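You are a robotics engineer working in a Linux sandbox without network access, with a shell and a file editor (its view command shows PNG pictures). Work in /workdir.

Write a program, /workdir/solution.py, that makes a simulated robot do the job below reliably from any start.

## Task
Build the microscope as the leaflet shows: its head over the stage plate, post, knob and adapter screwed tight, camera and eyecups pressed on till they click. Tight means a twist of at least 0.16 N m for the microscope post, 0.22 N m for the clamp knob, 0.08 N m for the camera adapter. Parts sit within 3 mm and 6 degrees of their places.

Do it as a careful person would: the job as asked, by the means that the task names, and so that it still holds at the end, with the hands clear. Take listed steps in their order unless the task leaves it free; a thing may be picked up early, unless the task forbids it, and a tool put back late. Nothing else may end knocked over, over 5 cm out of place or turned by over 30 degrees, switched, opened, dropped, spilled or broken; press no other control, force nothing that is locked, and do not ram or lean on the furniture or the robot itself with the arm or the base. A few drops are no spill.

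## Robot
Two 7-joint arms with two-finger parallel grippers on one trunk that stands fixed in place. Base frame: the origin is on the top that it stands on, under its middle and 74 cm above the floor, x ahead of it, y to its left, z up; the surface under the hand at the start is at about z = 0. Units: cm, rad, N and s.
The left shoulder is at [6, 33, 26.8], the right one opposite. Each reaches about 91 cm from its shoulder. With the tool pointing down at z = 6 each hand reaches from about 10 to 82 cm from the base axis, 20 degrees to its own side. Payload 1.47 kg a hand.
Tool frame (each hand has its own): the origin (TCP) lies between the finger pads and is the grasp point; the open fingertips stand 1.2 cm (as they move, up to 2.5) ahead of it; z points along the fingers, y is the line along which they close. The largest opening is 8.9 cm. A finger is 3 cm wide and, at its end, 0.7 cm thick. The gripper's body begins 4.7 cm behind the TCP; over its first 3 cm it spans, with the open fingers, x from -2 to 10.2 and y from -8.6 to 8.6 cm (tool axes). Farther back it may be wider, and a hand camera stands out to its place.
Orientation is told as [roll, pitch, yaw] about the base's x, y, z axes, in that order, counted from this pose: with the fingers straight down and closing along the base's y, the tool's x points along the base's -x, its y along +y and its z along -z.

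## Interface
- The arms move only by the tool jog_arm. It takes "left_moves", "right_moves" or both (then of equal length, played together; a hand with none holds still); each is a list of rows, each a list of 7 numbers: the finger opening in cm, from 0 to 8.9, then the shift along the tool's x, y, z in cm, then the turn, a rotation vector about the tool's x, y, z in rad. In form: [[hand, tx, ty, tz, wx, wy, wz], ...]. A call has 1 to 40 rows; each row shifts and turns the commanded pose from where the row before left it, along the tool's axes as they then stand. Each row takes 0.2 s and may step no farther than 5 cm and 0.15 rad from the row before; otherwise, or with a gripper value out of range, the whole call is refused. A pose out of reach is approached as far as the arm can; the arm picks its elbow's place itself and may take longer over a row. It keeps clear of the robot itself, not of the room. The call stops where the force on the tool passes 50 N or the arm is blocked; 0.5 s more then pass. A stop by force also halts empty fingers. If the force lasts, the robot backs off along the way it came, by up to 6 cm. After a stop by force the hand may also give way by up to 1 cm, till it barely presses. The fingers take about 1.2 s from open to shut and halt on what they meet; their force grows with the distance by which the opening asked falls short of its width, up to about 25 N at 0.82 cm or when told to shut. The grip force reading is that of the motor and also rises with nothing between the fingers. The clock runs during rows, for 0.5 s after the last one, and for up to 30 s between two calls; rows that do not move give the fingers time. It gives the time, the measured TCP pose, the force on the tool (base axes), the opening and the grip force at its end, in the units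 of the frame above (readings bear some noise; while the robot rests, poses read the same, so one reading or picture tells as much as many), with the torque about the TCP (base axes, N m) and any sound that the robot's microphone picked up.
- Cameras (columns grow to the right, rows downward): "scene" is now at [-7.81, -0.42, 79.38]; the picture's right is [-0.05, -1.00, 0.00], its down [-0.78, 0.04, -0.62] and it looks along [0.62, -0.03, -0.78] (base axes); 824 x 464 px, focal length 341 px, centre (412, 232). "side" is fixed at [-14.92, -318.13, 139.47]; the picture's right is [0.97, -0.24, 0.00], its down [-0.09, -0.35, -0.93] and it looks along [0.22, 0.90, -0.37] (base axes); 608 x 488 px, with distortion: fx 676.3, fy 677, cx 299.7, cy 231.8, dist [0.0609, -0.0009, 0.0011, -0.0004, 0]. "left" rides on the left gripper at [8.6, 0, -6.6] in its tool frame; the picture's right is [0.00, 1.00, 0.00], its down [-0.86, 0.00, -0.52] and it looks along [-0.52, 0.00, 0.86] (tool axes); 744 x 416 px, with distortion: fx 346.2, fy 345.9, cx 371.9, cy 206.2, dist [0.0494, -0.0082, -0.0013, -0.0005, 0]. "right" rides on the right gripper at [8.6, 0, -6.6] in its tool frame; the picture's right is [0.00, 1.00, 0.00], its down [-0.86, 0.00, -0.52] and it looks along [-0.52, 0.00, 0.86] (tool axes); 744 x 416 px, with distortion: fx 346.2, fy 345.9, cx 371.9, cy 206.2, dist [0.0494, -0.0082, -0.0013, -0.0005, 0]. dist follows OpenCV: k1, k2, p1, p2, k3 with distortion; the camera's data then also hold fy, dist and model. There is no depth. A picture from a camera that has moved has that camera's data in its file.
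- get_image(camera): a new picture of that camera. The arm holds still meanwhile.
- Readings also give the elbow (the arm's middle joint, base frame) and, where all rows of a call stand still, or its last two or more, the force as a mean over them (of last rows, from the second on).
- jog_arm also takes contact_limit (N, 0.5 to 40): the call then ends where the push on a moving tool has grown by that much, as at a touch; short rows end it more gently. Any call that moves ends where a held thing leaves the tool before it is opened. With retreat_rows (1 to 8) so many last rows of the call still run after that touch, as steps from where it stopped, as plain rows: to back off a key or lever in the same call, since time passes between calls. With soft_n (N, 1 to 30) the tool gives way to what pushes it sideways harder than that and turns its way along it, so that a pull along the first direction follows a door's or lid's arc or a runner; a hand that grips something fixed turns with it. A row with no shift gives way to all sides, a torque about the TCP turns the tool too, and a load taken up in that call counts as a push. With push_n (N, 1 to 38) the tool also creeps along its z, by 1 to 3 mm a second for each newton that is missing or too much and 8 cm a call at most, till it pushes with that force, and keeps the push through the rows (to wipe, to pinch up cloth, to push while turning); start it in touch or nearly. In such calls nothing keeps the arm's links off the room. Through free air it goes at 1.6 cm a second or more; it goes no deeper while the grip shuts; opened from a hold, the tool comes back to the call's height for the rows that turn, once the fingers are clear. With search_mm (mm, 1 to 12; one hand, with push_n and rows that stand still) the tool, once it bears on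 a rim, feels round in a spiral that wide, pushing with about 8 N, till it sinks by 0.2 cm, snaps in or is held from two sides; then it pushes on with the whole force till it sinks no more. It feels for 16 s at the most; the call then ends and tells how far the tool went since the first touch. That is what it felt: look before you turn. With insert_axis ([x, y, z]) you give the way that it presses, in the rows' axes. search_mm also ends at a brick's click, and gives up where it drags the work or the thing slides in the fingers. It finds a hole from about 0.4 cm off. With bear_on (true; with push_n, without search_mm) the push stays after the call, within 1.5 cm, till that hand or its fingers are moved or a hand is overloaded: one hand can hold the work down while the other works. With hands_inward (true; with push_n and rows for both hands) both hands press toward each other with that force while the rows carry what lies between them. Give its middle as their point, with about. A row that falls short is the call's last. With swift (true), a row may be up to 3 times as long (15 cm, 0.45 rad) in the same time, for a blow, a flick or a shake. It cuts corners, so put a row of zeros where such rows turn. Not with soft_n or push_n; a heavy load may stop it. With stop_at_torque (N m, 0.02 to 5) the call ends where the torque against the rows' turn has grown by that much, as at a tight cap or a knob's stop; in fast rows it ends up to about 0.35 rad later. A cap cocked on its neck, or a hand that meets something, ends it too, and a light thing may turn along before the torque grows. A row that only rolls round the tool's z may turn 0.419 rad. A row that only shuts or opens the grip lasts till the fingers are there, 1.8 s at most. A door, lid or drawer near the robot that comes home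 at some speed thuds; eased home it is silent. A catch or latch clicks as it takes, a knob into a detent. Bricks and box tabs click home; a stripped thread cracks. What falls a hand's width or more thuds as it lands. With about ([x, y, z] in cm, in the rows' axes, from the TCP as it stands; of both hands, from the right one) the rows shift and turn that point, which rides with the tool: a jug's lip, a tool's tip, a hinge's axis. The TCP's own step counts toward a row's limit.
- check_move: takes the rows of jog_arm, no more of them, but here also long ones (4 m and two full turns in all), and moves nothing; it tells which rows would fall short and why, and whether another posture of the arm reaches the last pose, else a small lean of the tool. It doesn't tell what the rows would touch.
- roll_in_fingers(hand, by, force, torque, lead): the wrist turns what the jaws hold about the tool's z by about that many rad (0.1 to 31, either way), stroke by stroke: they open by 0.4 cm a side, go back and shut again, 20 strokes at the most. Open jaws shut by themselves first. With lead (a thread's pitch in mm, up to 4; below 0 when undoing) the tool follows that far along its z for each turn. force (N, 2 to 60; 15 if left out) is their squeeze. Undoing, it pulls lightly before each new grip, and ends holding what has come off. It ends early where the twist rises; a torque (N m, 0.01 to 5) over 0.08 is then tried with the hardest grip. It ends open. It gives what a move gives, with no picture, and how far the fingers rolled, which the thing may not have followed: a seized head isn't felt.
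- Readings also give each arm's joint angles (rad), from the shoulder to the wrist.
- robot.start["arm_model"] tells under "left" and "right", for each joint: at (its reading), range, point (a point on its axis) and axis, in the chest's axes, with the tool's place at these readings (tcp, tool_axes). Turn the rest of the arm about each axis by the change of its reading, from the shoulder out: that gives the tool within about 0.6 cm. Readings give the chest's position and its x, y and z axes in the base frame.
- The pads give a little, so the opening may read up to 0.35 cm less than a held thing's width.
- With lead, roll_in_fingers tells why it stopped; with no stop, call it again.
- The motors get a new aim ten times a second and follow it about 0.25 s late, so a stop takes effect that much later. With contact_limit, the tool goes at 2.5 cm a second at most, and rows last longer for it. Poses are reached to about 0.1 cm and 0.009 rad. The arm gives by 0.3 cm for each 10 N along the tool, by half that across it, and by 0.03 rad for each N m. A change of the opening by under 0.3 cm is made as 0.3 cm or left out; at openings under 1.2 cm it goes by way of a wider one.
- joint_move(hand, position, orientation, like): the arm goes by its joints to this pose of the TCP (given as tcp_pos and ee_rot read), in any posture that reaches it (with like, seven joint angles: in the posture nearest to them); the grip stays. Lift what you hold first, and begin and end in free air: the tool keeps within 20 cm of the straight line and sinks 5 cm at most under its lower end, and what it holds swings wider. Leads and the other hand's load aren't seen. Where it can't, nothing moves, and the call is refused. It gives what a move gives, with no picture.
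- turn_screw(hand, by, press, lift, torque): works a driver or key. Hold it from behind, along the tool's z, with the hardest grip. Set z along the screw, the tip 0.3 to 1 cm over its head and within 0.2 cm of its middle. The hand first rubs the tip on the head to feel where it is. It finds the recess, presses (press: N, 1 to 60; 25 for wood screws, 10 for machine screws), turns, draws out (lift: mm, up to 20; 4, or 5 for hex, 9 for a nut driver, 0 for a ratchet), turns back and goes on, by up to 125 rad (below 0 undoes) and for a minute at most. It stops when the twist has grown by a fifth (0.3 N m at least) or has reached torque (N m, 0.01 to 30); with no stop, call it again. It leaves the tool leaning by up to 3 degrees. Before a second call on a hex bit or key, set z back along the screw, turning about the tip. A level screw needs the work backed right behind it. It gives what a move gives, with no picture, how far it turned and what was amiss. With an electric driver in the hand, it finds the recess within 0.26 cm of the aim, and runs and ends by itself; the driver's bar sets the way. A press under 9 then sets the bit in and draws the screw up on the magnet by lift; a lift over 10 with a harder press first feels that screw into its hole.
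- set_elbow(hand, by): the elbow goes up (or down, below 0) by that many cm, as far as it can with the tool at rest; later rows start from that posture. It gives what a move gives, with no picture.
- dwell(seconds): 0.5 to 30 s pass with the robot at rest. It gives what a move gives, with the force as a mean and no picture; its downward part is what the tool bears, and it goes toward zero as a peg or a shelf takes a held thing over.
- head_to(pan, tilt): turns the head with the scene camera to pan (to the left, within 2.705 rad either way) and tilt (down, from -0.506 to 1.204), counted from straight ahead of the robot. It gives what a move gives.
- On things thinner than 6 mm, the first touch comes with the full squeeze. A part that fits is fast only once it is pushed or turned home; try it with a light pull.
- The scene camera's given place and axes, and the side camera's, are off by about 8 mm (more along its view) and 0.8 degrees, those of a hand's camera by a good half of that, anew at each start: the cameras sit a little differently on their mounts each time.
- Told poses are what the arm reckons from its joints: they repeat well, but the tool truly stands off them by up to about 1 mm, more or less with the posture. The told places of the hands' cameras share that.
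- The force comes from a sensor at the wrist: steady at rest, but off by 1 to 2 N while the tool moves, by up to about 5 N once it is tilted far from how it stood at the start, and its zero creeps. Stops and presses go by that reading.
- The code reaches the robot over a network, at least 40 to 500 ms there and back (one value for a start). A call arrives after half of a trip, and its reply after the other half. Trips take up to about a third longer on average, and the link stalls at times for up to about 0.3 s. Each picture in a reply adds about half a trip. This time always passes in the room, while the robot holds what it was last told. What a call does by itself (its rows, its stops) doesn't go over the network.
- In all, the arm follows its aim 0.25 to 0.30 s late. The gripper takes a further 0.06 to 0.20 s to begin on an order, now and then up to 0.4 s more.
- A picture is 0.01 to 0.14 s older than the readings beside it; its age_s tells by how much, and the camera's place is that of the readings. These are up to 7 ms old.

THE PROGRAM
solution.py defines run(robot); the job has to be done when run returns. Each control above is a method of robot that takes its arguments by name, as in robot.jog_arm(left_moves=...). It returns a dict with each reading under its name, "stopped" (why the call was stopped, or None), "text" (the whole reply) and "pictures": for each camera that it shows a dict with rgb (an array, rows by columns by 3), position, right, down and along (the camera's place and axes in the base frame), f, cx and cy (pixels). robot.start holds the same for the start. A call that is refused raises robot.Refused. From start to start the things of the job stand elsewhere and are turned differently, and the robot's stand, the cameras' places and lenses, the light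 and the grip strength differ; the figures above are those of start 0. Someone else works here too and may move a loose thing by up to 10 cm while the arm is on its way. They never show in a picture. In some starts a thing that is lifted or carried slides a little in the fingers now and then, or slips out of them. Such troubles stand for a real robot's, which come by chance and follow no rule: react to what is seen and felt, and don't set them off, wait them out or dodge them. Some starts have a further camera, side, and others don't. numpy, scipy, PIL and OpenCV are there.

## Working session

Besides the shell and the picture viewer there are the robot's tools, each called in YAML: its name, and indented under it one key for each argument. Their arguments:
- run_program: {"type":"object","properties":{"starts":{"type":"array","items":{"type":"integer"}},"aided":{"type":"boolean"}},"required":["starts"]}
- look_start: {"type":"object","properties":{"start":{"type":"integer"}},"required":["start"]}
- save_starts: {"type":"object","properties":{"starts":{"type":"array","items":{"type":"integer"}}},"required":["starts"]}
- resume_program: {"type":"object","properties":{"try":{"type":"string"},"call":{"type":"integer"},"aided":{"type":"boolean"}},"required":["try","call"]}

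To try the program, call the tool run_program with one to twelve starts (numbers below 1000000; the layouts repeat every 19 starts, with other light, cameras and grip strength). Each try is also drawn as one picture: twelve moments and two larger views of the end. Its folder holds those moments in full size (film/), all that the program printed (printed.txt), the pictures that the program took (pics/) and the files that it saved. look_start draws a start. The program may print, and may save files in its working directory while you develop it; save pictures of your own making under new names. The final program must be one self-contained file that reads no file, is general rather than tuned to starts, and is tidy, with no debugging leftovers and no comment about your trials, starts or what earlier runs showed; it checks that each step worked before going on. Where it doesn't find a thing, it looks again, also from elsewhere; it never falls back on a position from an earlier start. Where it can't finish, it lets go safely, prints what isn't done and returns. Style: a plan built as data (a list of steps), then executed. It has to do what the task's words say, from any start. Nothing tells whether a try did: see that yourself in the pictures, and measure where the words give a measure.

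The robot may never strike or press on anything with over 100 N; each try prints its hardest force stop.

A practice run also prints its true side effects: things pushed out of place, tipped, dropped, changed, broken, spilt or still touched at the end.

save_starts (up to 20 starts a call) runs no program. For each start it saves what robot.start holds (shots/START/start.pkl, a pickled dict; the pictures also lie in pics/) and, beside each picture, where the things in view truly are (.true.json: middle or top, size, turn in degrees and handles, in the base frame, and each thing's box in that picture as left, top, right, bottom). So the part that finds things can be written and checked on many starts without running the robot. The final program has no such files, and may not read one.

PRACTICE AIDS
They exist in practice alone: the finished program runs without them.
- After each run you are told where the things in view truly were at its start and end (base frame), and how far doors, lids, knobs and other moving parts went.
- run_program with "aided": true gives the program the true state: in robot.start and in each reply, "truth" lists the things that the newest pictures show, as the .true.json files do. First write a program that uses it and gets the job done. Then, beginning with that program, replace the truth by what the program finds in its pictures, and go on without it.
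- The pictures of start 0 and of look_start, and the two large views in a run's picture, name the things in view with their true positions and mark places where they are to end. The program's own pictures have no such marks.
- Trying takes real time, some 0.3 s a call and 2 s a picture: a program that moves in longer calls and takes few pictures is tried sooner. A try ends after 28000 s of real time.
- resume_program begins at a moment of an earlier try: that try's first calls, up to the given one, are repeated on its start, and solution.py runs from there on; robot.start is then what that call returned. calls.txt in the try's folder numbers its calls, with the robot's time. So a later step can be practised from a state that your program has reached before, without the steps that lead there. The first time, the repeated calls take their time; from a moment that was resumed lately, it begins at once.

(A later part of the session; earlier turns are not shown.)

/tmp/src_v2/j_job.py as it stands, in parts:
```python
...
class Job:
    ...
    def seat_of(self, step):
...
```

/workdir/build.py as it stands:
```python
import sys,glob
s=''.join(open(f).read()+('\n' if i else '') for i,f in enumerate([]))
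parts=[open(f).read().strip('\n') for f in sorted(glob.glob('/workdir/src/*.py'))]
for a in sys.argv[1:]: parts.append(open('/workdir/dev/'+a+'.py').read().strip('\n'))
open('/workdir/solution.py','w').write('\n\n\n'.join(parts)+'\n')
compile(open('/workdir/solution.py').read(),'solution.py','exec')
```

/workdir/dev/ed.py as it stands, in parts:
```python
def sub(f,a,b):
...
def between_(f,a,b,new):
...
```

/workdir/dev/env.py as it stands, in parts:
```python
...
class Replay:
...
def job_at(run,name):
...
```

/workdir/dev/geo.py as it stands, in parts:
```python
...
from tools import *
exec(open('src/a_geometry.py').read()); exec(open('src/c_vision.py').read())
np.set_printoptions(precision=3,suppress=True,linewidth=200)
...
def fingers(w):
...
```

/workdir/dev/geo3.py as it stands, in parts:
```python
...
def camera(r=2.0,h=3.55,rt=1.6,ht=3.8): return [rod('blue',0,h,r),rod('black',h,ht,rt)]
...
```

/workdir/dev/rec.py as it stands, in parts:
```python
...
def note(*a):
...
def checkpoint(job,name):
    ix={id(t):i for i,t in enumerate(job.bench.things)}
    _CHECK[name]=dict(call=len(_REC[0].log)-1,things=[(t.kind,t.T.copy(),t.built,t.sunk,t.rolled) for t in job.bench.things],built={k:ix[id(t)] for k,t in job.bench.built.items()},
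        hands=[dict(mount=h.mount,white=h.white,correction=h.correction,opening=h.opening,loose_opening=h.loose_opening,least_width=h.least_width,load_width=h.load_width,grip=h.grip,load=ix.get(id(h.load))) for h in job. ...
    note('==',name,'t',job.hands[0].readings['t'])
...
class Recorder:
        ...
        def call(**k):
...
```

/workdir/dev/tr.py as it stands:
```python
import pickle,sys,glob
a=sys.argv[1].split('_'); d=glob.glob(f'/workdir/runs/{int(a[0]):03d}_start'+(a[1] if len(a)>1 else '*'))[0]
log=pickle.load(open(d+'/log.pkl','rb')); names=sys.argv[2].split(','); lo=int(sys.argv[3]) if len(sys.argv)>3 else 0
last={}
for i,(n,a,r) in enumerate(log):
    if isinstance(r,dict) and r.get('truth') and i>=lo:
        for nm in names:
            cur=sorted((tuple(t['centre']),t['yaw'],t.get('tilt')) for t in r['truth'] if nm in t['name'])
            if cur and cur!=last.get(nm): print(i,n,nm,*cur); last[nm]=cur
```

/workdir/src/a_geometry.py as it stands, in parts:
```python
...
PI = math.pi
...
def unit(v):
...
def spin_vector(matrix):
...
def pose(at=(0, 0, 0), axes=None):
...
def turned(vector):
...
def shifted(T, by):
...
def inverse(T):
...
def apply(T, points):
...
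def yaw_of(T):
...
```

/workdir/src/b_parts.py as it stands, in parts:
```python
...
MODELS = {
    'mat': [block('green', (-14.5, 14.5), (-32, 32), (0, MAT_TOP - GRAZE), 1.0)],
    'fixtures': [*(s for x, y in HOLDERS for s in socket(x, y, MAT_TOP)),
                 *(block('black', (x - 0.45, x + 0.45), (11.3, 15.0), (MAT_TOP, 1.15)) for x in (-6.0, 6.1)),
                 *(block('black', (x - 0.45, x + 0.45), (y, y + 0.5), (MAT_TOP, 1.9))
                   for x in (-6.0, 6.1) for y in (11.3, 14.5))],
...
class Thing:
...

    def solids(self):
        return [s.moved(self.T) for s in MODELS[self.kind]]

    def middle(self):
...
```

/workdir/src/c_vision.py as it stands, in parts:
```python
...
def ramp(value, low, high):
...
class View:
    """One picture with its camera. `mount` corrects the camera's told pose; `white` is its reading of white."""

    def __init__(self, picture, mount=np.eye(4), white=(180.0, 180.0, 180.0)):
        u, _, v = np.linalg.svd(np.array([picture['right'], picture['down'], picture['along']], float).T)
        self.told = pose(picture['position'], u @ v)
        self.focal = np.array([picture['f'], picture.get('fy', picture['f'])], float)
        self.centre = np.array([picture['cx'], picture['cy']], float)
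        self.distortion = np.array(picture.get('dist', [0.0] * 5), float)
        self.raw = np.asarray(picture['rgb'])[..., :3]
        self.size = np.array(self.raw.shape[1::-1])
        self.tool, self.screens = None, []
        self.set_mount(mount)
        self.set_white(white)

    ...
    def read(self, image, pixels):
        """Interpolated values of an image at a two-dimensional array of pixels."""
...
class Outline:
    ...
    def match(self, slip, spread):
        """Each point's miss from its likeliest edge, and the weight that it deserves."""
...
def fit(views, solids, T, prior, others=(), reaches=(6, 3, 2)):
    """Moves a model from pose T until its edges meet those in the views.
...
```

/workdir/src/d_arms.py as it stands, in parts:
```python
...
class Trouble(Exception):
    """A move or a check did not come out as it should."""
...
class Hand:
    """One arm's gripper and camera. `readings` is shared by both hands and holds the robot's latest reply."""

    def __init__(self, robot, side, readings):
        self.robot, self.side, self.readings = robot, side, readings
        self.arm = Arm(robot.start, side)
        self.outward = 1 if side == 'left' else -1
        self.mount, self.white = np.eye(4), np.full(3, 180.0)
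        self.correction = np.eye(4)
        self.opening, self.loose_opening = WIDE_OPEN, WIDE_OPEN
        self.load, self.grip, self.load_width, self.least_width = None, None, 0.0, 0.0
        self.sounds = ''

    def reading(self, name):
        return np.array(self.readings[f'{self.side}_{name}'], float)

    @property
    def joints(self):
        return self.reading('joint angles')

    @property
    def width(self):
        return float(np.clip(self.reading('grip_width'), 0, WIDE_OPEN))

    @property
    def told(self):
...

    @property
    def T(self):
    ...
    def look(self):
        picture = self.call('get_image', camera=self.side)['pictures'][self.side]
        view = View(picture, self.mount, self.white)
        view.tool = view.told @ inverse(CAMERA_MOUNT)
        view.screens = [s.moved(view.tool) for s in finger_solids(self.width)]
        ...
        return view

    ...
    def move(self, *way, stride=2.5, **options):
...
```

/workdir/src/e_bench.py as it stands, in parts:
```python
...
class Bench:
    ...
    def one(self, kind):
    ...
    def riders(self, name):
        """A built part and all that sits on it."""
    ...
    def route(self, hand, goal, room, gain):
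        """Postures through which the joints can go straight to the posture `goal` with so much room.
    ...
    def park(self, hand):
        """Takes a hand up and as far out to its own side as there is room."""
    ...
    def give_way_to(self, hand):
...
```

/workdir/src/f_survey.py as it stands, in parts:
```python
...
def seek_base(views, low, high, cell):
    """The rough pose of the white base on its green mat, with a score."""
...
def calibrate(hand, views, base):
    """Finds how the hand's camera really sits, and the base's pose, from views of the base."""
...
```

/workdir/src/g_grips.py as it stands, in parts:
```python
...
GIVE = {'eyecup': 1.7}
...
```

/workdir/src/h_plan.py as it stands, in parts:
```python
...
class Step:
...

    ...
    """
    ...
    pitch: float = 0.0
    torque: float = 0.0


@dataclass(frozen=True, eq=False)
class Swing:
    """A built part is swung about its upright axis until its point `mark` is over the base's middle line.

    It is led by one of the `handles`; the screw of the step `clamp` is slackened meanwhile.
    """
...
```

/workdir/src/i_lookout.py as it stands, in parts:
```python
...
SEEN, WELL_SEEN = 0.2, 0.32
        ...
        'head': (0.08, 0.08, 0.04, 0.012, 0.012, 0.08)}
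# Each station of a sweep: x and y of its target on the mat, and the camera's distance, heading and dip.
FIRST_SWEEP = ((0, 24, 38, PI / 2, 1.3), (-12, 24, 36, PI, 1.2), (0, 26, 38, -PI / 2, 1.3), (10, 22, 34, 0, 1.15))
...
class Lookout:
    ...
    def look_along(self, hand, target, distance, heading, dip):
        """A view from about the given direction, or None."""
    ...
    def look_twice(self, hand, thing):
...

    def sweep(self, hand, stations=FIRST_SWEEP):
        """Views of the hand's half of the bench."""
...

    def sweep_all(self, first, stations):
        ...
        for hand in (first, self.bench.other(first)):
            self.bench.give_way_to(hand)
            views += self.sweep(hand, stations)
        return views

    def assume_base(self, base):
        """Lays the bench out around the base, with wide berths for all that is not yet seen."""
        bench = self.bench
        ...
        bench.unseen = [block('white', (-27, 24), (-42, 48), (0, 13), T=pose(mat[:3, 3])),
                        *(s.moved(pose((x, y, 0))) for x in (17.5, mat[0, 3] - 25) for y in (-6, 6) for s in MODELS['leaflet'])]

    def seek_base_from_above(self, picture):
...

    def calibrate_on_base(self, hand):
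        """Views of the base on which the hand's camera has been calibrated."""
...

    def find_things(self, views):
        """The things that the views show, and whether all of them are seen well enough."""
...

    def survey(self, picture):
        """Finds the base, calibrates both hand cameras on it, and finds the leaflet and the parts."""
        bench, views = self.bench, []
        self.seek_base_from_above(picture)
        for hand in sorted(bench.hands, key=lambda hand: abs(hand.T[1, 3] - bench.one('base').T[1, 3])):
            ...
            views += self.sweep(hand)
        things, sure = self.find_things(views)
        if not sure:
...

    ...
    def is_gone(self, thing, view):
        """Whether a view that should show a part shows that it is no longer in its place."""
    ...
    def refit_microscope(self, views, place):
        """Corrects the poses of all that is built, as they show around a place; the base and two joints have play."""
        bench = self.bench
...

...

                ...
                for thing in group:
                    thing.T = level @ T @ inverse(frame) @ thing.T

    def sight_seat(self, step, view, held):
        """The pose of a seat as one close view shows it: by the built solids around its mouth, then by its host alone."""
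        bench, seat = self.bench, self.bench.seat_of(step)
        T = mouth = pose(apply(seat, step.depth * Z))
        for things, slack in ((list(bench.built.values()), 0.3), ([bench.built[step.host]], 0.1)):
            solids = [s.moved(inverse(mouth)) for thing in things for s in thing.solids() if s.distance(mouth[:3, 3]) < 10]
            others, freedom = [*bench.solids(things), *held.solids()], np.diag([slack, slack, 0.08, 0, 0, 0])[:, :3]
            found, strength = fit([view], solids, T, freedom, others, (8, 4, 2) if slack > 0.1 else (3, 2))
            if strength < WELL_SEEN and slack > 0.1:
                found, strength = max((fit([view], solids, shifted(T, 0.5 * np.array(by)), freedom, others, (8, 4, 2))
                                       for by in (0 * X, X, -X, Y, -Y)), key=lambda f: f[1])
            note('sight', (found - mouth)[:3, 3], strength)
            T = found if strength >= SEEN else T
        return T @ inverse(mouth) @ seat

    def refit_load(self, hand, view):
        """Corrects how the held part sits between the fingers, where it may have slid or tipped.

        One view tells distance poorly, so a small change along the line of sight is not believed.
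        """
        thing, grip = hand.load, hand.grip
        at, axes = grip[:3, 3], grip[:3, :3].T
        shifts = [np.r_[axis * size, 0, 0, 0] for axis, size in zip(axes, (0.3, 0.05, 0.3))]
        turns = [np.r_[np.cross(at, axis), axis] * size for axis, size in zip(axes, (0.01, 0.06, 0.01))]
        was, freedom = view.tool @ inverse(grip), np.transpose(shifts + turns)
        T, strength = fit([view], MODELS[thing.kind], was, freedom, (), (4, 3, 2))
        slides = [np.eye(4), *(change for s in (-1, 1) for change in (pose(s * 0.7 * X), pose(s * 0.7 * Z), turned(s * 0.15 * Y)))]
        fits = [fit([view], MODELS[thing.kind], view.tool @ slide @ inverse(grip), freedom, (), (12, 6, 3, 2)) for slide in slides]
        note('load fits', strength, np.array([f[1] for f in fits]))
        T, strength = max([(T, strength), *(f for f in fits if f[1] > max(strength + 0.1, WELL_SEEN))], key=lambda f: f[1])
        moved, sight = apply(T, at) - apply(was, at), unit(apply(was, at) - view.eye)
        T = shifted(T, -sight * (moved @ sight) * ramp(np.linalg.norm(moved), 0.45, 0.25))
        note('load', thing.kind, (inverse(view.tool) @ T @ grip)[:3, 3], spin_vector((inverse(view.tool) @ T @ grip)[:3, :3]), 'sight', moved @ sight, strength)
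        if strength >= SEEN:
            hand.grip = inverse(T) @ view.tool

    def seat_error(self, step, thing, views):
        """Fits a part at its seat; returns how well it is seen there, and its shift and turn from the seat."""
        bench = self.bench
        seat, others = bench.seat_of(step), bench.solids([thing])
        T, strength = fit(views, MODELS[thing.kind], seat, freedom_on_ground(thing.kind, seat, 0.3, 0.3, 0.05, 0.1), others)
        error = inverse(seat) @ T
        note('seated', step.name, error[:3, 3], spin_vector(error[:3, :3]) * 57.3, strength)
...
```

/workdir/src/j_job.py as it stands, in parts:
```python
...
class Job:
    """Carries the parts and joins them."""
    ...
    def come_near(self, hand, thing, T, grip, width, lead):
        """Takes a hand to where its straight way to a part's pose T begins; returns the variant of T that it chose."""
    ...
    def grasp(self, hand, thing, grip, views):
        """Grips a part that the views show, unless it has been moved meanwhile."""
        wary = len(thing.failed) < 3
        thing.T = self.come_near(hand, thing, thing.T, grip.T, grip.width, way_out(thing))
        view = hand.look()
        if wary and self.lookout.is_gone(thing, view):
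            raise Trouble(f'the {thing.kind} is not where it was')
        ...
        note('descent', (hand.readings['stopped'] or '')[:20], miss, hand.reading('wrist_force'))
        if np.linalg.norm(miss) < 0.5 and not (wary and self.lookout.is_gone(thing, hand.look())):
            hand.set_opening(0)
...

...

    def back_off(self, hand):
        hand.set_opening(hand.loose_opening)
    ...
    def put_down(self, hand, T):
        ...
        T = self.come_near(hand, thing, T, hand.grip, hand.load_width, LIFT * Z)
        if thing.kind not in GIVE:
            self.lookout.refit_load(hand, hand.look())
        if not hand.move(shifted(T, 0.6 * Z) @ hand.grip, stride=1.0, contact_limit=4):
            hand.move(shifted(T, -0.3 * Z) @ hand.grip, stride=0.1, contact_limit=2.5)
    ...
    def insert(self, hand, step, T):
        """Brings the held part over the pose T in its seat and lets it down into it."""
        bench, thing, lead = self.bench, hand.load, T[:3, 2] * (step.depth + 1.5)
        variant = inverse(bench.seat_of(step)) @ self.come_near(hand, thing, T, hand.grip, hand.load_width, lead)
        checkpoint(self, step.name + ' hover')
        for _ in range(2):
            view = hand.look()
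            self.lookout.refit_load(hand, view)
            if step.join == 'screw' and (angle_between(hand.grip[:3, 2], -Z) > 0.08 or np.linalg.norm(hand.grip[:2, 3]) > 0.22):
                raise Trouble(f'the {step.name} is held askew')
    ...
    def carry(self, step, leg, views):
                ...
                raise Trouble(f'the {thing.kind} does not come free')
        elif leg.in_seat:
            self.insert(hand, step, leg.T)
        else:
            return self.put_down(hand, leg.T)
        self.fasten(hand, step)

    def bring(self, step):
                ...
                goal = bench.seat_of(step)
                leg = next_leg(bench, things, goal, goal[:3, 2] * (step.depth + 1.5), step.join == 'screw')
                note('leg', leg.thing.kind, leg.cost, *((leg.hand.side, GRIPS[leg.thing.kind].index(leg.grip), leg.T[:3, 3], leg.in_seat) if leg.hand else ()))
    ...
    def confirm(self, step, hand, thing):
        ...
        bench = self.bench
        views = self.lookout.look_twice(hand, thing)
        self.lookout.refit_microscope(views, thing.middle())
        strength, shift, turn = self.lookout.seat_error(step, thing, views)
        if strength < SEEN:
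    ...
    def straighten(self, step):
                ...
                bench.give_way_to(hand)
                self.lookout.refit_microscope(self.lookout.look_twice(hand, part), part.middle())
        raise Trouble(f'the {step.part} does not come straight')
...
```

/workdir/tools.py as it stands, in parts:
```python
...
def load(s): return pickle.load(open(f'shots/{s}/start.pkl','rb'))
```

```bash
cd /workdir && python3 dev/tr.py 26_46 'focus arm,base' 238 | cut -c1-150 | head -30; python3 dev/pics.py 26_46 248 289 269 315; cat dev/pics.py | head -20
```

```text
238 jog_arm focus arm ((45.9, -23.5, 3.7), 90.0, 0)
238 jog_arm base ((51.5, -8.0, 2.2), 90.0, 0)
245 jog_arm focus arm ((45.9, -23.5, 6.4), 91.0, 0)
246 joint_move focus arm ((48.8, -8.2, 30.6), 90.0, 0)
247 joint_move focus arm ((48.8, -8.2, 22.5), 90.0, 0)
248 get_image focus arm ((48.7, -8.2, 22.5), 90.0, 0)
249 jog_arm focus arm ((48.6, -8.0, 21.4), 90.0, 0)
250 jog_arm focus arm ((48.6, -8.0, 16.3), 90.0, 0)
252 jog_arm focus arm ((48.6, -8.0, 16.2), 91.0, 1)
252 jog_arm base ((51.5, -8.1, 2.2), 90.0, 0)
255 jog_arm focus arm ((48.4, -7.7, 16.3), 94.0, 0)
255 jog_arm base ((51.3, -8.2, 2.2), 89.0, 0)
256 jog_arm focus arm ((48.2, -7.6, 22.3), 94.0, 0)
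258 jog_arm focus arm ((48.4, -8.0, 21.3), 90.0, 1)
259 jog_arm focus arm ((48.4, -8.0, 16.3), 90.0, 0)
261 jog_arm focus arm ((48.4, -8.1, 16.2), 90.0, 1)
264 jog_arm focus arm ((48.4, -8.1, 16.3), 88.0, 0)
265 jog_arm focus arm ((48.3, -8.1, 22.5), 88.0, 0)
267 joint_move focus arm ((48.4, -8.1, 30.4), 88.0, 0)
268 joint_move focus arm ((60.3, 32.5, 5.8), 120.0, 1)
269 get_image focus arm ((60.3, 32.5, 5.7), 120.0, 1)
270 jog_arm focus arm ((60.3, 32.5, 3.0), 120.0, 0)
286 jog_arm focus arm ((60.3, 32.4, 8.0), 120.0, 0)
287 joint_move focus arm ((60.4, 32.5, 34.0), 120.0, 0)
288 joint_move focus arm ((48.9, -8.2, 24.8), 90.0, 0)
289 get_image focus arm ((48.9, -8.3, 24.7), 90.0, 0)
290 jog_arm focus arm ((48.5, -7.9, 23.7), 90.0, 0)
291 jog_arm focus arm ((48.5, -8.0, 16.3), 90.0, 0)
345 jog_arm focus arm ((48.5, -8.0, 16.3), 90.0, 1)
354 roll_in_fingers focus arm ((48.4, -8.1, 16.2), 89.0, 1)
from env import *
P=pics_of(getlog(sys.argv[1])); want=list(map(int,sys.argv[2:])); ims=[]
for i,c,p,r in P:
    if i in want:
        im=(255*(p['rgb']/255.)**0.75).astype(np.uint8); cv2.putText(im,str(i),(4,20),0,0.7,(255,0,0),2); ims.append(im)
montage(ims,2,'pics/m1.png')
```

View /workdir/pics/m1.png

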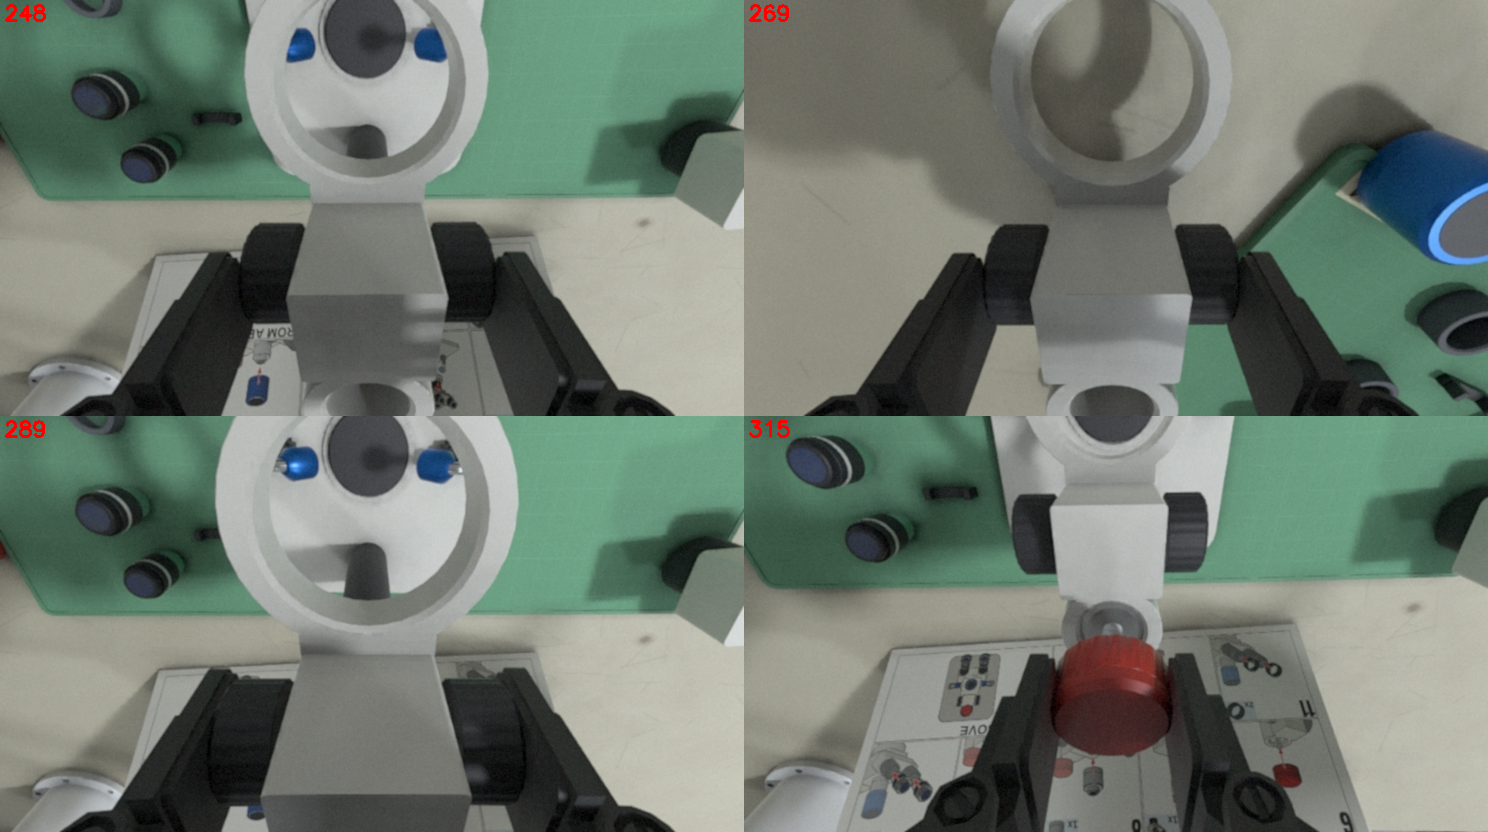

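```bash
cd /workdir && cat runs/02[156]_*/notes.txt | grep -E "^\[[0-9]+\] load [a-z]" | grep -v "load fits" | python3 -c "
import sys,re,collections
d=collections.defaultdict(list)
for l in sys.stdin:
    m=re.match(r'\[\d+\] load ([a-z ]+) \[(.*?)\] \[(.*?)\] sight (\S+) (\S+)',l)
    if m: d[m[1]].append((float(m[5]),max(abs(float(x)) for x in m[2].split())))
for k,v in d.items(): print(k,len(v),sorted(x[0] for x in v)[:8],'max',max(x[0] for x in v),'shifts',sorted(x[1] for x in v)[-5:])
"; cat runs/02[56]_*/notes.txt | grep -E "search" | wc -l; for r in runs/02[56]_*; do awk '/==/{s=$0} /search/{print FILENAME, s; print "   ", $0}' $r/notes.txt | cut -c1-70,120-220; done | head -80
```

```text
stage plate 12 [0.4, 0.42, 0.47, 0.51, 0.51, 0.51, 0.52, 0.53] max 0.75 shifts [0.03, 0.04, 0.04, 0.1, 0.1]
lamp 41 [0.28, 0.32, 0.33, 0.35, 0.35, 0.35, 0.37, 0.38] max 0.68 shifts [0.08, 0.09, 0.1, 0.11, 0.68]
head 11 [0.34, 0.37, 0.37, 0.38, 0.38, 0.39, 0.39, 0.4] max 0.41 shifts [0.02, 0.02, 0.03, 0.05, 0.09]
post 20 [0.36, 0.39, 0.41, 0.42, 0.43, 0.44, 0.44, 0.44] max 0.68 shifts [0.13, 0.18, 0.2, 0.28, 0.49]
sleeve 11 [0.47, 0.61, 0.63, 0.63, 0.65, 0.68, 0.73, 0.76] max 0.83 shifts [0.09, 0.1, 0.11, 0.13, 0.16]
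focus arm 13 [0.11, 0.13, 0.13, 0.33, 0.35, 0.36, 0.37, 0.37] max 0.43 shifts [0.06, 0.08, 0.09, 0.1, 0.16]
knob 13 [0.48, 0.5, 0.5, 0.5, 0.52, 0.53, 0.54, 0.54] max 0.56 shifts [0.07, 0.09, 0.11, 0.13, 0.2]
adapter 11 [0.43, 0.44, 0.49, 0.5, 0.51, 0.51, 0.54, 0.55] max 0.65 shifts [0.05, 0.05, 0.06, 0.06, 0.23]
camera 10 [0.3, 0.34, 0.35, 0.39, 0.4, 0.41, 0.42, 0.45] max 0.49 shifts [0.04, 0.05, 0.06, 0.08, 0.08]
eyepiece 20 [0.29, 0.34, 0.35, 0.35, 0.35, 0.35, 0.36, 0.36] max 0.52 shifts [0.07, 0.07, 0.09, 0.1, 0.13]
eyecup 21 [0.06, 0.08, 0.09, 0.1, 0.1, 0.1, 0.11, 0.11] max 0.24 shifts [0.1, 0.12, 0.14, 0.17, 0.18]
28
runs/025_start38/notes.txt [145] == right lamp hover t 293.20
    [150] search it sank and bears again, or is held from two sides; t 0.07 -0.03] [-0.8 -1.2 -0.3] 1.22 
runs/025_start38/notes.txt [195] == post hover t 389.20
    [200] search it sank and bears again, or is held from two sides; t 0.1   0.21] [ 0.1 -0.2 -1.9] 2.43 
runs/025_start38/notes.txt [223] == sleeve hover t 527.20
    [228] search  [0.21 0.   7.86] [ 0.3  0.4 -0.5] 3.36 
runs/025_start38/notes.txt [307] == head hover t 855.30
    [312] search  [ 0.03 -0.07 -0.03] [-4.2  6.6  3.2] 5.79 
runs/025_start38/notes.txt [333] == camera adapter hover t 916.80
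    [338] search  [ 0.1  -0.2   0.12] [-0.3 -0.8  7.8] 3.33 
runs/025_start39/notes.txt [122] == left lamp hover t 233.60
    [127] search  [-0.1   0.59 -0.38] [ 0.  -1.6  5. ] 1.78 
runs/025_start39/notes.txt [230] == post hover t 433.80
    [235] search  it sank and bears again, or is held from two sides;  -0.18  0.1 ] [0.4 1.  0.5] 2.44 
runs/026_start42/notes.txt [99] == left lamp hover t 207.80
    [104] search  [0.06 0.17 0.06] [1.3 1.3 8.3] 1.20 
runs/026_start42/notes.txt [148] == right lamp hover t 318.10
    [153] search  it sank and bears again, or is held from two sides; 0.04 0.12] [-0.2  0.5 -2.2] 1.20 
runs/026_start42/notes.txt [226] == sleeve hover t 562.60
    [231] search  [-0.17 -0.03  8.07] [-0.2 -0.8 -0.7] 3.28 
runs/026_start42/notes.txt [380] == camera adapter hover t 1044.20
    [385] search it sank and bears again, or is held from two sides; t 0.1   0.29] [-1.9  0.7  0.9] 3.40 
runs/026_start43/notes.txt [198] == post hover t 358.90
    [203] search it sank and bears again, or is held from two sides; t.02 0.42] [ 0.3 -0.5 -1.3] 2.48 
runs/026_start43/notes.txt [493] == right eyecup hover t 1202.70
    [498] search  [-0.22  0.14  0.28] [3.9 1.1 6.2] 3.33 
runs/026_start44/notes.txt [131] == right lamp hover t 227.70
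    [136] search  [ 0.01 -0.26  0.01] [ 5.5 -0.4  6.1] 1.21 
runs/026_start44/notes.txt [206] == sleeve hover t 459.40
    [211] search  [-0.2   0.01  8.27] [-3.3  1.6 -0.1] 3.24 
runs/026_start44/notes.txt [238] == focus arm hover t 521.60
    [243] search  [0.02 0.03 0.01] [ 0.3 -0.7  3.4] 7.41 
runs/026_start44/notes.txt [296] == head hover t 801.70
    [301] search  [-0.02 -0.12 -0.07] [1.2 2.8 1.7] 5.81 
runs/026_start45/notes.txt [78] == left lamp hover t 172.80
    [83] search  it sank and bears again, or is held from two sides; t-0.36  0.43] [ 0.4 -0.6  1. ] 1.20 
runs/026_start45/notes.txt [108] == left lamp hover t 226.30
    [113] search  [ 0.38 -0.03 -0.28] [ 1.2 -2.4 11.1] 1.81 
runs/026_start45/notes.txt [157] == right lamp hover t 334.70
    [162] search  [ 0.01 -0.03 -0.15] [-2.4 -1.7 12. ] 1.20 
runs/026_start45/notes.txt [231] == sleeve hover t 579.70
    [236] search  [-0.12 -0.04  8.43] [ 0.4 -3.2  1.7] 3.32 
runs/026_start46/notes.txt [145] == right lamp hover t 273.90
    [150] search  [-0.06  0.27  0.03] [11.4  4.5  6.5] 1.20 
runs/026_start46/notes.txt [217] == sleeve hover t 516.80
    [222] search  [ 0.17 -0.04  8.3 ] [0.2 3.8 0.1] 3.39 
runs/026_start46/notes.txt [247] == focus arm hover t 579.60
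    [252] search it sank and bears again, or is held from two sides; t-0.04  2.38] [ 0.5 -0.6 -0.8] 7.39 
runs/026_start46/notes.txt [247] == focus arm hover t 579.60
    [255] search  [-0.08  0.04  2.32] [ 3.6 -5.6 -0.9] 7.39 
runs/026_start46/notes.txt [247] == focus arm hover t 579.60
    [261] search it sank and bears again, or is held from two sides; t.01 2.33] [ 0.5 -1.1  0. ] 7.39 
runs/026_start46/notes.txt [247] == focus arm hover t 579.60
    [264] search it sank and bears again, or is held from two sides; t.04 2.31] [ 2.  -2.1 -1.2] 7.39 
runs/026_start46/notes.txt [376] == head hover t 991.40
    [381] search  it sank and bears again, or is held from two sides;  -0.13  0.08] [ 0.4  1.5 -4.7] 5.80 
```

```bash
cd /workdir && for r in runs/025_start3[89] runs/026_start4[2-6]; do echo $r; grep calibrated $r/notes.txt; awk '/^\[[0-9]+\] leg .*True/{h=($0~/ left /)?"L":"R"} / hold /{h=($0~/ left /)?"L":"R"} /microscope/{gsub(/\[|\]/," "); printf "%s(%s %s %s) ", h,$3,$4,$5} END{print ""}' $r/notes.txt; done
```

```text
runs/025_start38
[8] calibrated right 3 [51.38 -7.98] 0.00 0.67
[24] calibrated left 3 [51.58 -7.98] -0.00 0.67
L(-0.03 -0.01 0.05) R(-0.15 -0.02 -0.02) L(0.17 0.03 0.03) L(0.03 0.03 0.02) R(-0.16 -0.04 -0.12) L(0.19 -0.04 0.06) L(-0. 0.09 -0.01) R(-0.17 -0.05 -0.01) R(-0.03 0.02 -0.05) L(0.19 0.03 -0.) R(-0.21 -0.05 -0.) R(-0.01 0.05 -0.01) L(0.05 -0.07 0.) R(-0.19 0.06 0.) R(0.12 0.04 0.05) 
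runs/025_start39
[9] calibrated right 3 [51.44 11.85] -0.01 0.62
[27] calibrated left 3 [51.55 12.18] 0.00 0.68
L(0. -0.01 0.02) L(-0.01 0. 0.03) R(-0.13 -0.31 -0.06) R(-0.08 -0.12 -0.02) L(0.1 0.33 0.06) L(0.03 -0.06 0.) L(-0.07 0.09 -0.02) L(0.08 -0.03 0.03) L(-0. -0.03 -0.04) L(-0.03 -0.02 -0.03) L(-0. -0.03 -0.01) L(0.02 0.02 0.04) R(-0.11 -0.31 0.03) L(0.07 0.31 -0.04) L(-0.13 -0. -0.) L(0.02 -0.01 -0.) L(-0.01 0.03 0.01) 
runs/026_start42
[8] calibrated right 3 [51.42  1.84] 0.00 0.65
[25] calibrated left 3 [51.46  2.07] 0.01 0.67
L(0. 0.04 0.02) L(0.02 -0.02 -0.02) R(-0.07 -0.27 0.01) R(0.03 0. -0.06) R(-0.01 -0.02 -0.01) L(0.04 0.29 0.02) L(-0.03 0.11 0.03) L(-0. -0.12 -0.01) R(-0.03 -0.25 -0.06) L(0.09 0.24 0.05) L(-0.02 -0.03 -0.02) L(-0.01 -0.04 -0.02) L(0.01 0.02 0.02) L(-0.11 0. 0.03) R(-0.17 -0.17 -0.01) R(0.16 -0.03 -0.09) 
runs/026_start43
[8] calibrated right 3 [51.63 -8.  ] 0.00 0.62
[24] calibrated left 3 [51.47 -8.07] 0.00 0.67
R(0.19 0.03 0.01) R(0.04 -0.01 -0.) L(-0.22 0. 0.04) L(-0.03 0.15 0.03) R(0.2 0.03 -0.09) L(-0.2 -0.07 0.08) L(-0.06 0.1 -0.04) R(0.2 -0.01 -0.13) R(0.03 0.03 0.09) L(-0.14 -0.06 0.02) R(0.08 -0.03 -0.08) R(0.09 0.06 -0.) R(-0.01 0.02 0.01) L(-0.29 -0.09 0.01) R(0.04 0.1 0.) 
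runs/026_start44
[9] calibrated right 3 [51.49  1.89] -0.00 0.65
[26] calibrated left 3 [51.41  2.03] -0.01 0.65
L(-0.03 0.03 0.09) L(-0.06 -0.04 0.01) R(0.27 -0.12 -0.06) R(-0.01 -0.01 -0.1) R(-0.01 -0.01 0.04) L(-0.1 0.07 0.09) L(-0.05 0.11 0.01) R(0.13 -0.2 -0.16) L(-0.07 0.13 0.08) L(0.02 -0.03 0.) R(0.03 -0.06 -0.03) R(-0.11 -0.01 -0.02) L(0.02 0.09 0.06) L(-0.22 0.06 -0.) L(0.24 0.07 -0.02) L(-0.07 -0.06 0.02) R(0.06 -0.15 -0.09) 
runs/026_start45
[8] calibrated right 3 [51.47  1.81] -0.00 0.66
[25] calibrated left 3 [51.45  2.07] -0.00 0.71
L(-0.01 -0. 0.02) L(-0.05 -0. 0.01) R(0.16 -0.22 -0.04) R(0. 0.01 -0.02) R(-0.01 0.06 -0.01) L(0.01 0.22 0.04) L(-0.08 0.05 -0.01) R(0.03 -0.26 -0.04) L(-0.05 0.23 0.02) L(0.07 0.01 -0.01) R(-0.06 -0.23 -0.01) R(-0. -0.02 -0.01) L(-0.12 0.21 0.) L(0.1 0.12 0.02) L(-0.01 -0.06 -0.01) 
runs/026_start46
[8] calibrated right 3 [51.69 -8.16] -0.00 0.67
[24] calibrated left 3 [51.39 -8.01] 0.00 0.66
L(0.04 0.01 0.05) R(0.27 -0.18 -0.05) L(-0.26 0.16 0.03) L(-0.03 0. 0.01) R(0.28 -0.19 -0.08) L(-0.39 0.1 0.11) R(0.25 -0.12 -0.06) R(0.01 0.05 -0.04) R(-0.03 -0.03 -0.) L(-0.22 0.13 0.06) R(0.17 -0.13 -0.08) R(0.07 -0.02 0.02) L(-0.34 0.18 0.02) L(-0.01 0.03 0.03) R(0.29 -0.16 -0.05) 
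```

```bash
cd /workdir && cp -r src /tmp/src_v4 && cat dev/ed.py && python3 - <<'E'
exec(open('dev/ed.py').read())
# --- hand bias
sub('d_arms.py',"""        self.correction = np.eye(4)
        self.opening, self.loose""","""        self.bias, self.correction = np.zeros(3), np.eye(4)
        self.opening, self.loose""")
sub('d_arms.py',"""        view = View(picture, self.mount, self.white)
""","""        view = View(picture, self.mount, self.white, self.bias)
""")
sub('d_arms.py',"""        self.correction = np.eye(4)
        try:""","""        self.correction = pose(self.bias)
        try:""")
sub('d_arms.py','''    """One arm's gripper and camera. `readings` is shared by both hands and holds the robot's latest reply."""''',
'''    """One arm's gripper and camera.

    `readings` is shared by both hands and holds the robot's latest reply; `bias` shifts what this arm reckons so that
    it agrees with the other arm.
    """''')
sub('c_vision.py','''    """One picture with its camera. `mount` corrects the camera's told pose; `white` is its reading of white."""

    def __init__(self, picture, mount=np.eye(4), white=(180.0, 180.0, 180.0)):''','''    """One picture with its camera. `bias` and `mount` correct the camera's told pose; `white` is its reading of white."""

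    def __init__(self, picture, mount=np.eye(4), white=(180.0, 180.0, 180.0), bias=0.0):''')
sub('c_vision.py',"pose(picture['position'], u @ v)","pose(np.add(picture['position'], bias), u @ v)")
# --- lookout
sub('i_lookout.py','''    def sweep(self, hand, stations''','''    def look_around(self, hand, target, distance):
        """Views of a place from above, from three sides."""
        self.bench.give_way_to(hand)
        views = [self.look_along(hand, target, distance, heading * hand.outward, 1.3) for heading in (-PI / 2, PI, PI / 2)]
        return [view for view in views if view]

    def sweep(self, hand, stations''')
sub('i_lookout.py','''    def assume_base(self, base):
        """Lays the bench out around the base, with wide berths for all that is not yet seen."""''','''    def assume_base(self, base, berth=6.0):
        """Lays the bench out around the base; the parts, and the easel give or take `berth`, are not yet seen."""''')
sub('i_lookout.py',"for y in (-6, 6) for s","for y in (-berth, berth) for s")
between_('i_lookout.py',"    def calibrate_on_base","    def find_things",'''    def park_both(self):
        """Takes the hands up and aside; for an arm that stands within the easel's berth, the berth is narrowed."""
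        bench, base = self.bench, self.bench.one('base').T
        for hand in bench.hands:
            for berth in (6, 4, 2, 0):
                self.assume_base(base, berth)
                with suppress(NoWay):
                    bench.park(hand)
                    break
        self.assume_base(base)

    def calibrate_on_base(self, hand):
        """Views of the base on which the hand's camera has been calibrated, and the base's pose in them."""
        bench = self.bench
        for distance in (28, 34, 25):
            base = bench.one('base').T
            views = self.look_around(hand, apply(base, 1.3 * Z), distance)
            base, strength = calibrate(hand, views, base) if len(views) > 1 else (base, 0.0)
            note('calibrated', hand.side, len(views), base[:2, 3], yaw_of(base), strength)
            if strength > 0.4:
                return views, base
            hand.mount = np.eye(4)
            bench.park(hand)
            self.seek_base_from_above(hand.call('get_image', camera='scene')['pictures']['scene'])
        raise Trouble('the base is not to be seen')

''')
between_('i_lookout.py',"        bench, views = self.bench, []\n        self.seek_base_from_above(picture)","        things, sure = self.find_things(views)",'''        bench, views, bases = self.bench, [], []
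        self.seek_base_from_above(picture)
        self.park_both()
        for hand in bench.hands:
            base_views, base = self.calibrate_on_base(hand)
            bases.append(base)
            hand.bias = (bases[0] - base)[:3, 3]
            self.assume_base(bases[0])
            views += base_views + self.sweep(hand)
''')
sub('i_lookout.py','''            bench.give_way_to(hand)
            views = [view for heading in (PI, hand.outward * PI / 2, -hand.outward * PI / 2)
                     if (view := self.look_along(hand, target, 34, heading, 1.25))]
''','''            views = self.look_around(hand, target, 34)
''')
sub('i_lookout.py','''                    thing.T = level @ T @ inverse(frame) @ thing.T
''','''                    thing.T = level @ T @ inverse(frame) @ thing.T
        return strength

    def review(self, hand, thing):
        """Views of a part on the microscope, by which all that is built has been placed anew, even if it was moved."""
        bench, base = self.bench, self.bench.built['base'].T
        views = self.look_twice(hand, thing)
        if self.refit_microscope(views, thing.middle()) < WELL_SEEN:
            views += self.look_around(hand, base[:3, 3], 42)
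            found = seek_base(views, base[:2, 3] - 25, base[:2, 3] + 25, 0.3)[1]
            for rider in bench.riders('base'):
                rider.T = found @ inverse(base) @ rider.T
            self.refit_microscope(views, found[:3, 3])
        return views
''')
sub('i_lookout.py','''        """Corrects the poses of all that is built, as they show around a place; the base and two joints have play."""''',
'''        """Corrects the poses of all that is built, as they show around a place; returns how well they are seen."""''')
between_('i_lookout.py',"    def refit_load","    def seat_error",'''    def refit_load(self, hand, view):
        """Corrects how the held part sits between the fingers, where it may have slid or tipped; False if it isn't seen.

        One view tells distance poorly, so a small change along the line of sight is not believed.
        """
        thing, grip = hand.load, hand.grip
        if thing.kind in GIVE:
            return True
        at, axes = grip[:3, 3], grip[:3, :3].T
        shifts = [np.r_[axis * size, 0, 0, 0] for axis, size in zip(axes, (0.3, 0.05, 0.3))]
        turns = [np.r_[np.cross(at, axis), axis] * size for axis, size in zip(axes, (0.01, 0.06, 0.01))]
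        was, freedom = view.tool @ inverse(grip), np.transpose(shifts + turns)
        T, strength = fit([view], MODELS[thing.kind], was, freedom, (), (4, 3, 2))
        for slides in (SMALL_SLIDES, LARGE_SLIDES):
            fits = [fit([view], MODELS[thing.kind], view.tool @ slide @ inverse(grip), freedom, (), (12, 6, 3, 2)) for slide in slides]
            note('load fits', strength, np.sort([f[1] for f in fits])[::-1][:5])
            T, strength = max([(T, strength), *(f for f in fits if f[1] > max(strength + 0.1, 0.27))], key=lambda f: f[1])
            if strength >= WELL_SEEN:
                break
        moved, sight = apply(T, at) - apply(was, at), unit(apply(was, at) - view.eye)
        T = shifted(T, -sight * (moved @ sight) * ramp(np.linalg.norm(moved), 0.45, 0.25))
        note('load', thing.kind, (inverse(view.tool) @ T @ grip)[:3, 3], spin_vector((inverse(view.tool) @ T @ grip)[:3, :3]), 'sight', moved @ sight, strength)
        if strength >= SEEN:
            hand.grip = inverse(T) @ view.tool
        return strength >= SEEN

''')
sub('i_lookout.py','''# Each station of a sweep''','''# How a held part may have moved between the fingers, in the tool's axes.
SMALL_SLIDES = [np.eye(4), *(slide for s in (-1, 1) for slide in (pose(s * 0.7 * X), pose(s * 0.7 * Z), turned(s * 0.15 * Y)))]
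LARGE_SLIDES = [*(pose((0.7 * x, 0, 0.7 * z)) for x in range(-3, 4) for z in range(5)),
                *(turned(s * angle * Y) for s in (-1, 1) for angle in (0.3, 0.45, 0.6, 0.8))]
# Each station of a sweep''')
# --- job
sub('j_job.py',"        wary = len(thing.failed) < 3\n","")
sub('j_job.py',"if wary and self.lookout.is_gone(thing, view)","if thing.doubted and self.lookout.is_gone(thing, view)")
sub('j_job.py',"not (wary and self.lookout.is_gone","not (thing.doubted and self.lookout.is_gone")
sub('b_parts.py','''    def solids(self):
        return [s.moved(self.T)''','''    @property
    def doubted(self):
        """Whether a picture that fails to show it is reason to break off; after some failures, touch decides."""
        return not self.built and len(self.failed) < 3

    def solids(self):
        return [s.moved(self.T)''')
sub('j_job.py','''    def back_off(self''','''    def check_hold(self, hand):
        """Looks at how the part sits between the fingers; returns the view."""
        view = hand.look()
        if not self.lookout.refit_load(hand, view) and hand.load.doubted:
            raise Trouble(f'the {hand.load.kind} is not seen between the fingers')
        return view

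    def back_off(self''')
sub('j_job.py','''        if thing.kind not in GIVE:
            self.lookout.refit_load(hand, hand.look())
''','''        self.lookout.refit_load(hand, hand.look())
''')
sub('j_job.py','''        variant = inverse(bench.seat_of(step)) @ self.come_near(hand, thing, T, hand.grip, hand.load_width, lead)
        checkpoint(self, step.name + ' hover')
        for _ in range(2):
            view = hand.look()
            self.lookout.refit_load(hand, view)
''','''        T = self.come_near(hand, thing, T, hand.grip, hand.load_width, T[:3, 2] * step.lead)
        variant = inverse(bench.seat_of(step)) @ T
        self.check_hold(hand)
        hand.move(shifted(T, lead) @ hand.grip, stride=0.8, contact_limit=4)
        checkpoint(self, step.name + ' hover')
        for _ in range(2):
            view = self.check_hold(hand)
''')
sub('j_job.py','''        elif leg.in_seat:
            self.insert(hand, step, leg.T)
        else:
            return self.put_down(hand, leg.T)
''','''        else:
            self.check_hold(hand)
            if not leg.in_seat:
                return self.put_down(hand, leg.T)
            self.insert(hand, step, leg.T)
''')
sub('j_job.py',"goal[:3, 2] * (step.depth + 1.5), step.join","goal[:3, 2] * step.lead, step.join")
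sub('h_plan.py','''    torque: float = 0.0

''','''    torque: float = 0.0

    @property
    def lead(self):
        """How far over its seat the part is brought, so that it stays clear even if it has slid in the fingers."""
        return self.depth + 4.0

''')
sub('j_job.py','''        views = self.lookout.look_twice(hand, thing)
        self.lookout.refit_microscope(views, thing.middle())
        strength, shift, turn = self.lookout.seat_error(step, thing, views)''','''        strength, shift, turn = self.lookout.seat_error(step, thing, self.lookout.review(hand, thing))''')
sub('j_job.py',"self.lookout.refit_microscope(self.lookout.look_twice(hand, part), part.middle())","self.lookout.review(hand, part)")
E
sed -i 's/dict(mount=h.mount,/dict(bias=h.bias,mount=h.mount,/' dev/rec.py; sed -n '60,80p' dev/env.py; cat dev/v6.py | head -30
```

```text
def sub(f,a,b):
    f='/workdir/src/'+f if not f.startswith(('/','dev')) else f
    s=open(f).read(); assert s.count(a)==1,(f,s.count(a),a); open(f,'w').write(s.replace(a,b))
def between_(f,a,b,new):
    f='/workdir/src/'+f; s=open(f).read(); i=s.index(a); j=s.index(b,i) if b else len(s); open(f,'w').write(s[:i]+new+s[j:])
def job_at(run,name):
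    log=getlog(run); st=pickle.load(open(rundir(run)+'/check.pkl','rb'))[name]
    start=log[0][2] if not os.path.exists(rundir(run)+'/origin.pkl') else pickle.load(open(rundir(run)+'/origin.pkl','rb'))[0]
    r=Replay(run); r.n=st['call']; return restore(r,st,start)
# usage: v6.py RUN checkpoint... : in-hand overlays at hover
from env import *
ims=[]
for name in sys.argv[2:]:
    job=job_at(sys.argv[1],name+' hover'); hand=[h for h in job.hands if h.load][0]; thing=hand.load
    view=hand.look(); S=MODELS[thing.kind]
    ims.append(overlay(view,[(S,view.tool@inverse(hand.grip))],480,40))
    job.lookout.refit_load(hand,view)
    ims.append(overlay(view,[(S,view.tool@inverse(hand.grip))],480,40))
    ims.append((255*(view.raw[:,130:610]/255.)**0.6).astype(np.uint8))
montage(ims,3,'pics/m1.png')
```

```bash
cd /workdir && cat > dev/t24.py <<'E'
from env import *
import time
for n in (248,257,269,289):
    job=job_at('26_46','focus arm hover'); hand=[h for h in job.hands if h.load][0]; hand.robot.n=n-1
    hand.readings.update(hand.robot.log[n-1][2] if hand.robot.log[n-1][0]!='get_image' else {})
    t=time.time(); view=hand.look(); print(job.lookout.refit_load(hand,view),time.time()-t)
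E
cd dev && python3 t24.py; cd ..; cat > /tmp/t.py <<'E'
exec(open('/workdir/dev/env.py').read())
r=Replay('26_47'); job=Job(r); b=job.bench
job.lookout.seek_base_from_above(r.start['pictures']['scene'])
h=job.hands[0]
for berth in (6,4,2,0):
    job.lookout.assume_base(b.one('base').T,berth)
    print(berth,b.route(h,np.array([ 0.36,-0.58,0.,1.82,-0.,1.9,0.36]),1.05,0.03))
E
python3 /tmp/t.py
```

```text
load fits 0.37 [0.37 0.36 0.36 0.35 0.33]
load focus arm [0.03 0.01 0.04] [ 0. -0.  0.] sight -0.01 0.37
True 0.4747884273529053
load fits 0.37 [0.37 0.36 0.36 0.35 0.33]
load focus arm [0.03 0.01 0.04] [ 0. -0.  0.] sight -0.01 0.37
True 0.4588005542755127
load fits 0.37 [0.37 0.36 0.36 0.35 0.33]
load focus arm [0.03 0.01 0.04] [ 0. -0.  0.] sight -0.01 0.37
True 0.42778468132019043
load fits 0.37 [0.37 0.36 0.36 0.35 0.33]
load focus arm [0.03 0.01 0.04] [ 0. -0.  0.] sight -0.01 0.37
True 0.40624570846557617
6 None
4 [[-0.99 -0.28  0.62  2.15  0.17  1.22  2.69]
 [ 0.36 -0.1   0.    1.7   0.    1.5   0.36]
 [ 0.36 -0.58  0.    1.82 -0.    1.9   0.36]]
2 None
0 [[-0.99 -0.28  0.62  2.15  0.17  1.22  2.69]
 [ 0.36 -0.58  0.    1.82 -0.    1.9   0.36]]
```

```bash
cd /workdir && sed -i 's/hand.robot.n=n-1/r=Replay("26_46"); r.n=n-1; hand.robot=r/' dev/t24.py && cd dev && python3 t24.py
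```

```text
load fits 0.14 [0.15 0.13 0.11 0.11 0.1 ]
load fits 0.14 [0.35 0.34 0.34 0.34 0.34]
load focus arm [-0.06  0.02  2.18] [ 0.   -0.   -0.01] sight 1.41 0.35
True 2.8017284870147705
load fits 0.14 [0.15 0.14 0.11 0.1  0.08]
load fits 0.14 [0.33 0.33 0.33 0.33 0.33]
load focus arm [-0.09  0.01  2.16] [ 0. -0.  0.] sight 1.42 0.33
True 2.7070236206054688
load fits 0.11 [0.11 0.1  0.09 0.09 0.07]
load fits 0.11 [0.33 0.33 0.33 0.33 0.33]
load focus arm [-0.12  0.02  2.14] [ 0.   -0.01 -0.  ] sight 1.43 0.33
True 2.6712779998779297
load fits 0.37 [0.37 0.36 0.36 0.35 0.33]
load focus arm [0.03 0.01 0.04] [ 0. -0.  0.] sight -0.01 0.37
True 0.429095983505249
```

```bash
cd /workdir && python3 build.py rec
```

```text
(no output)
```

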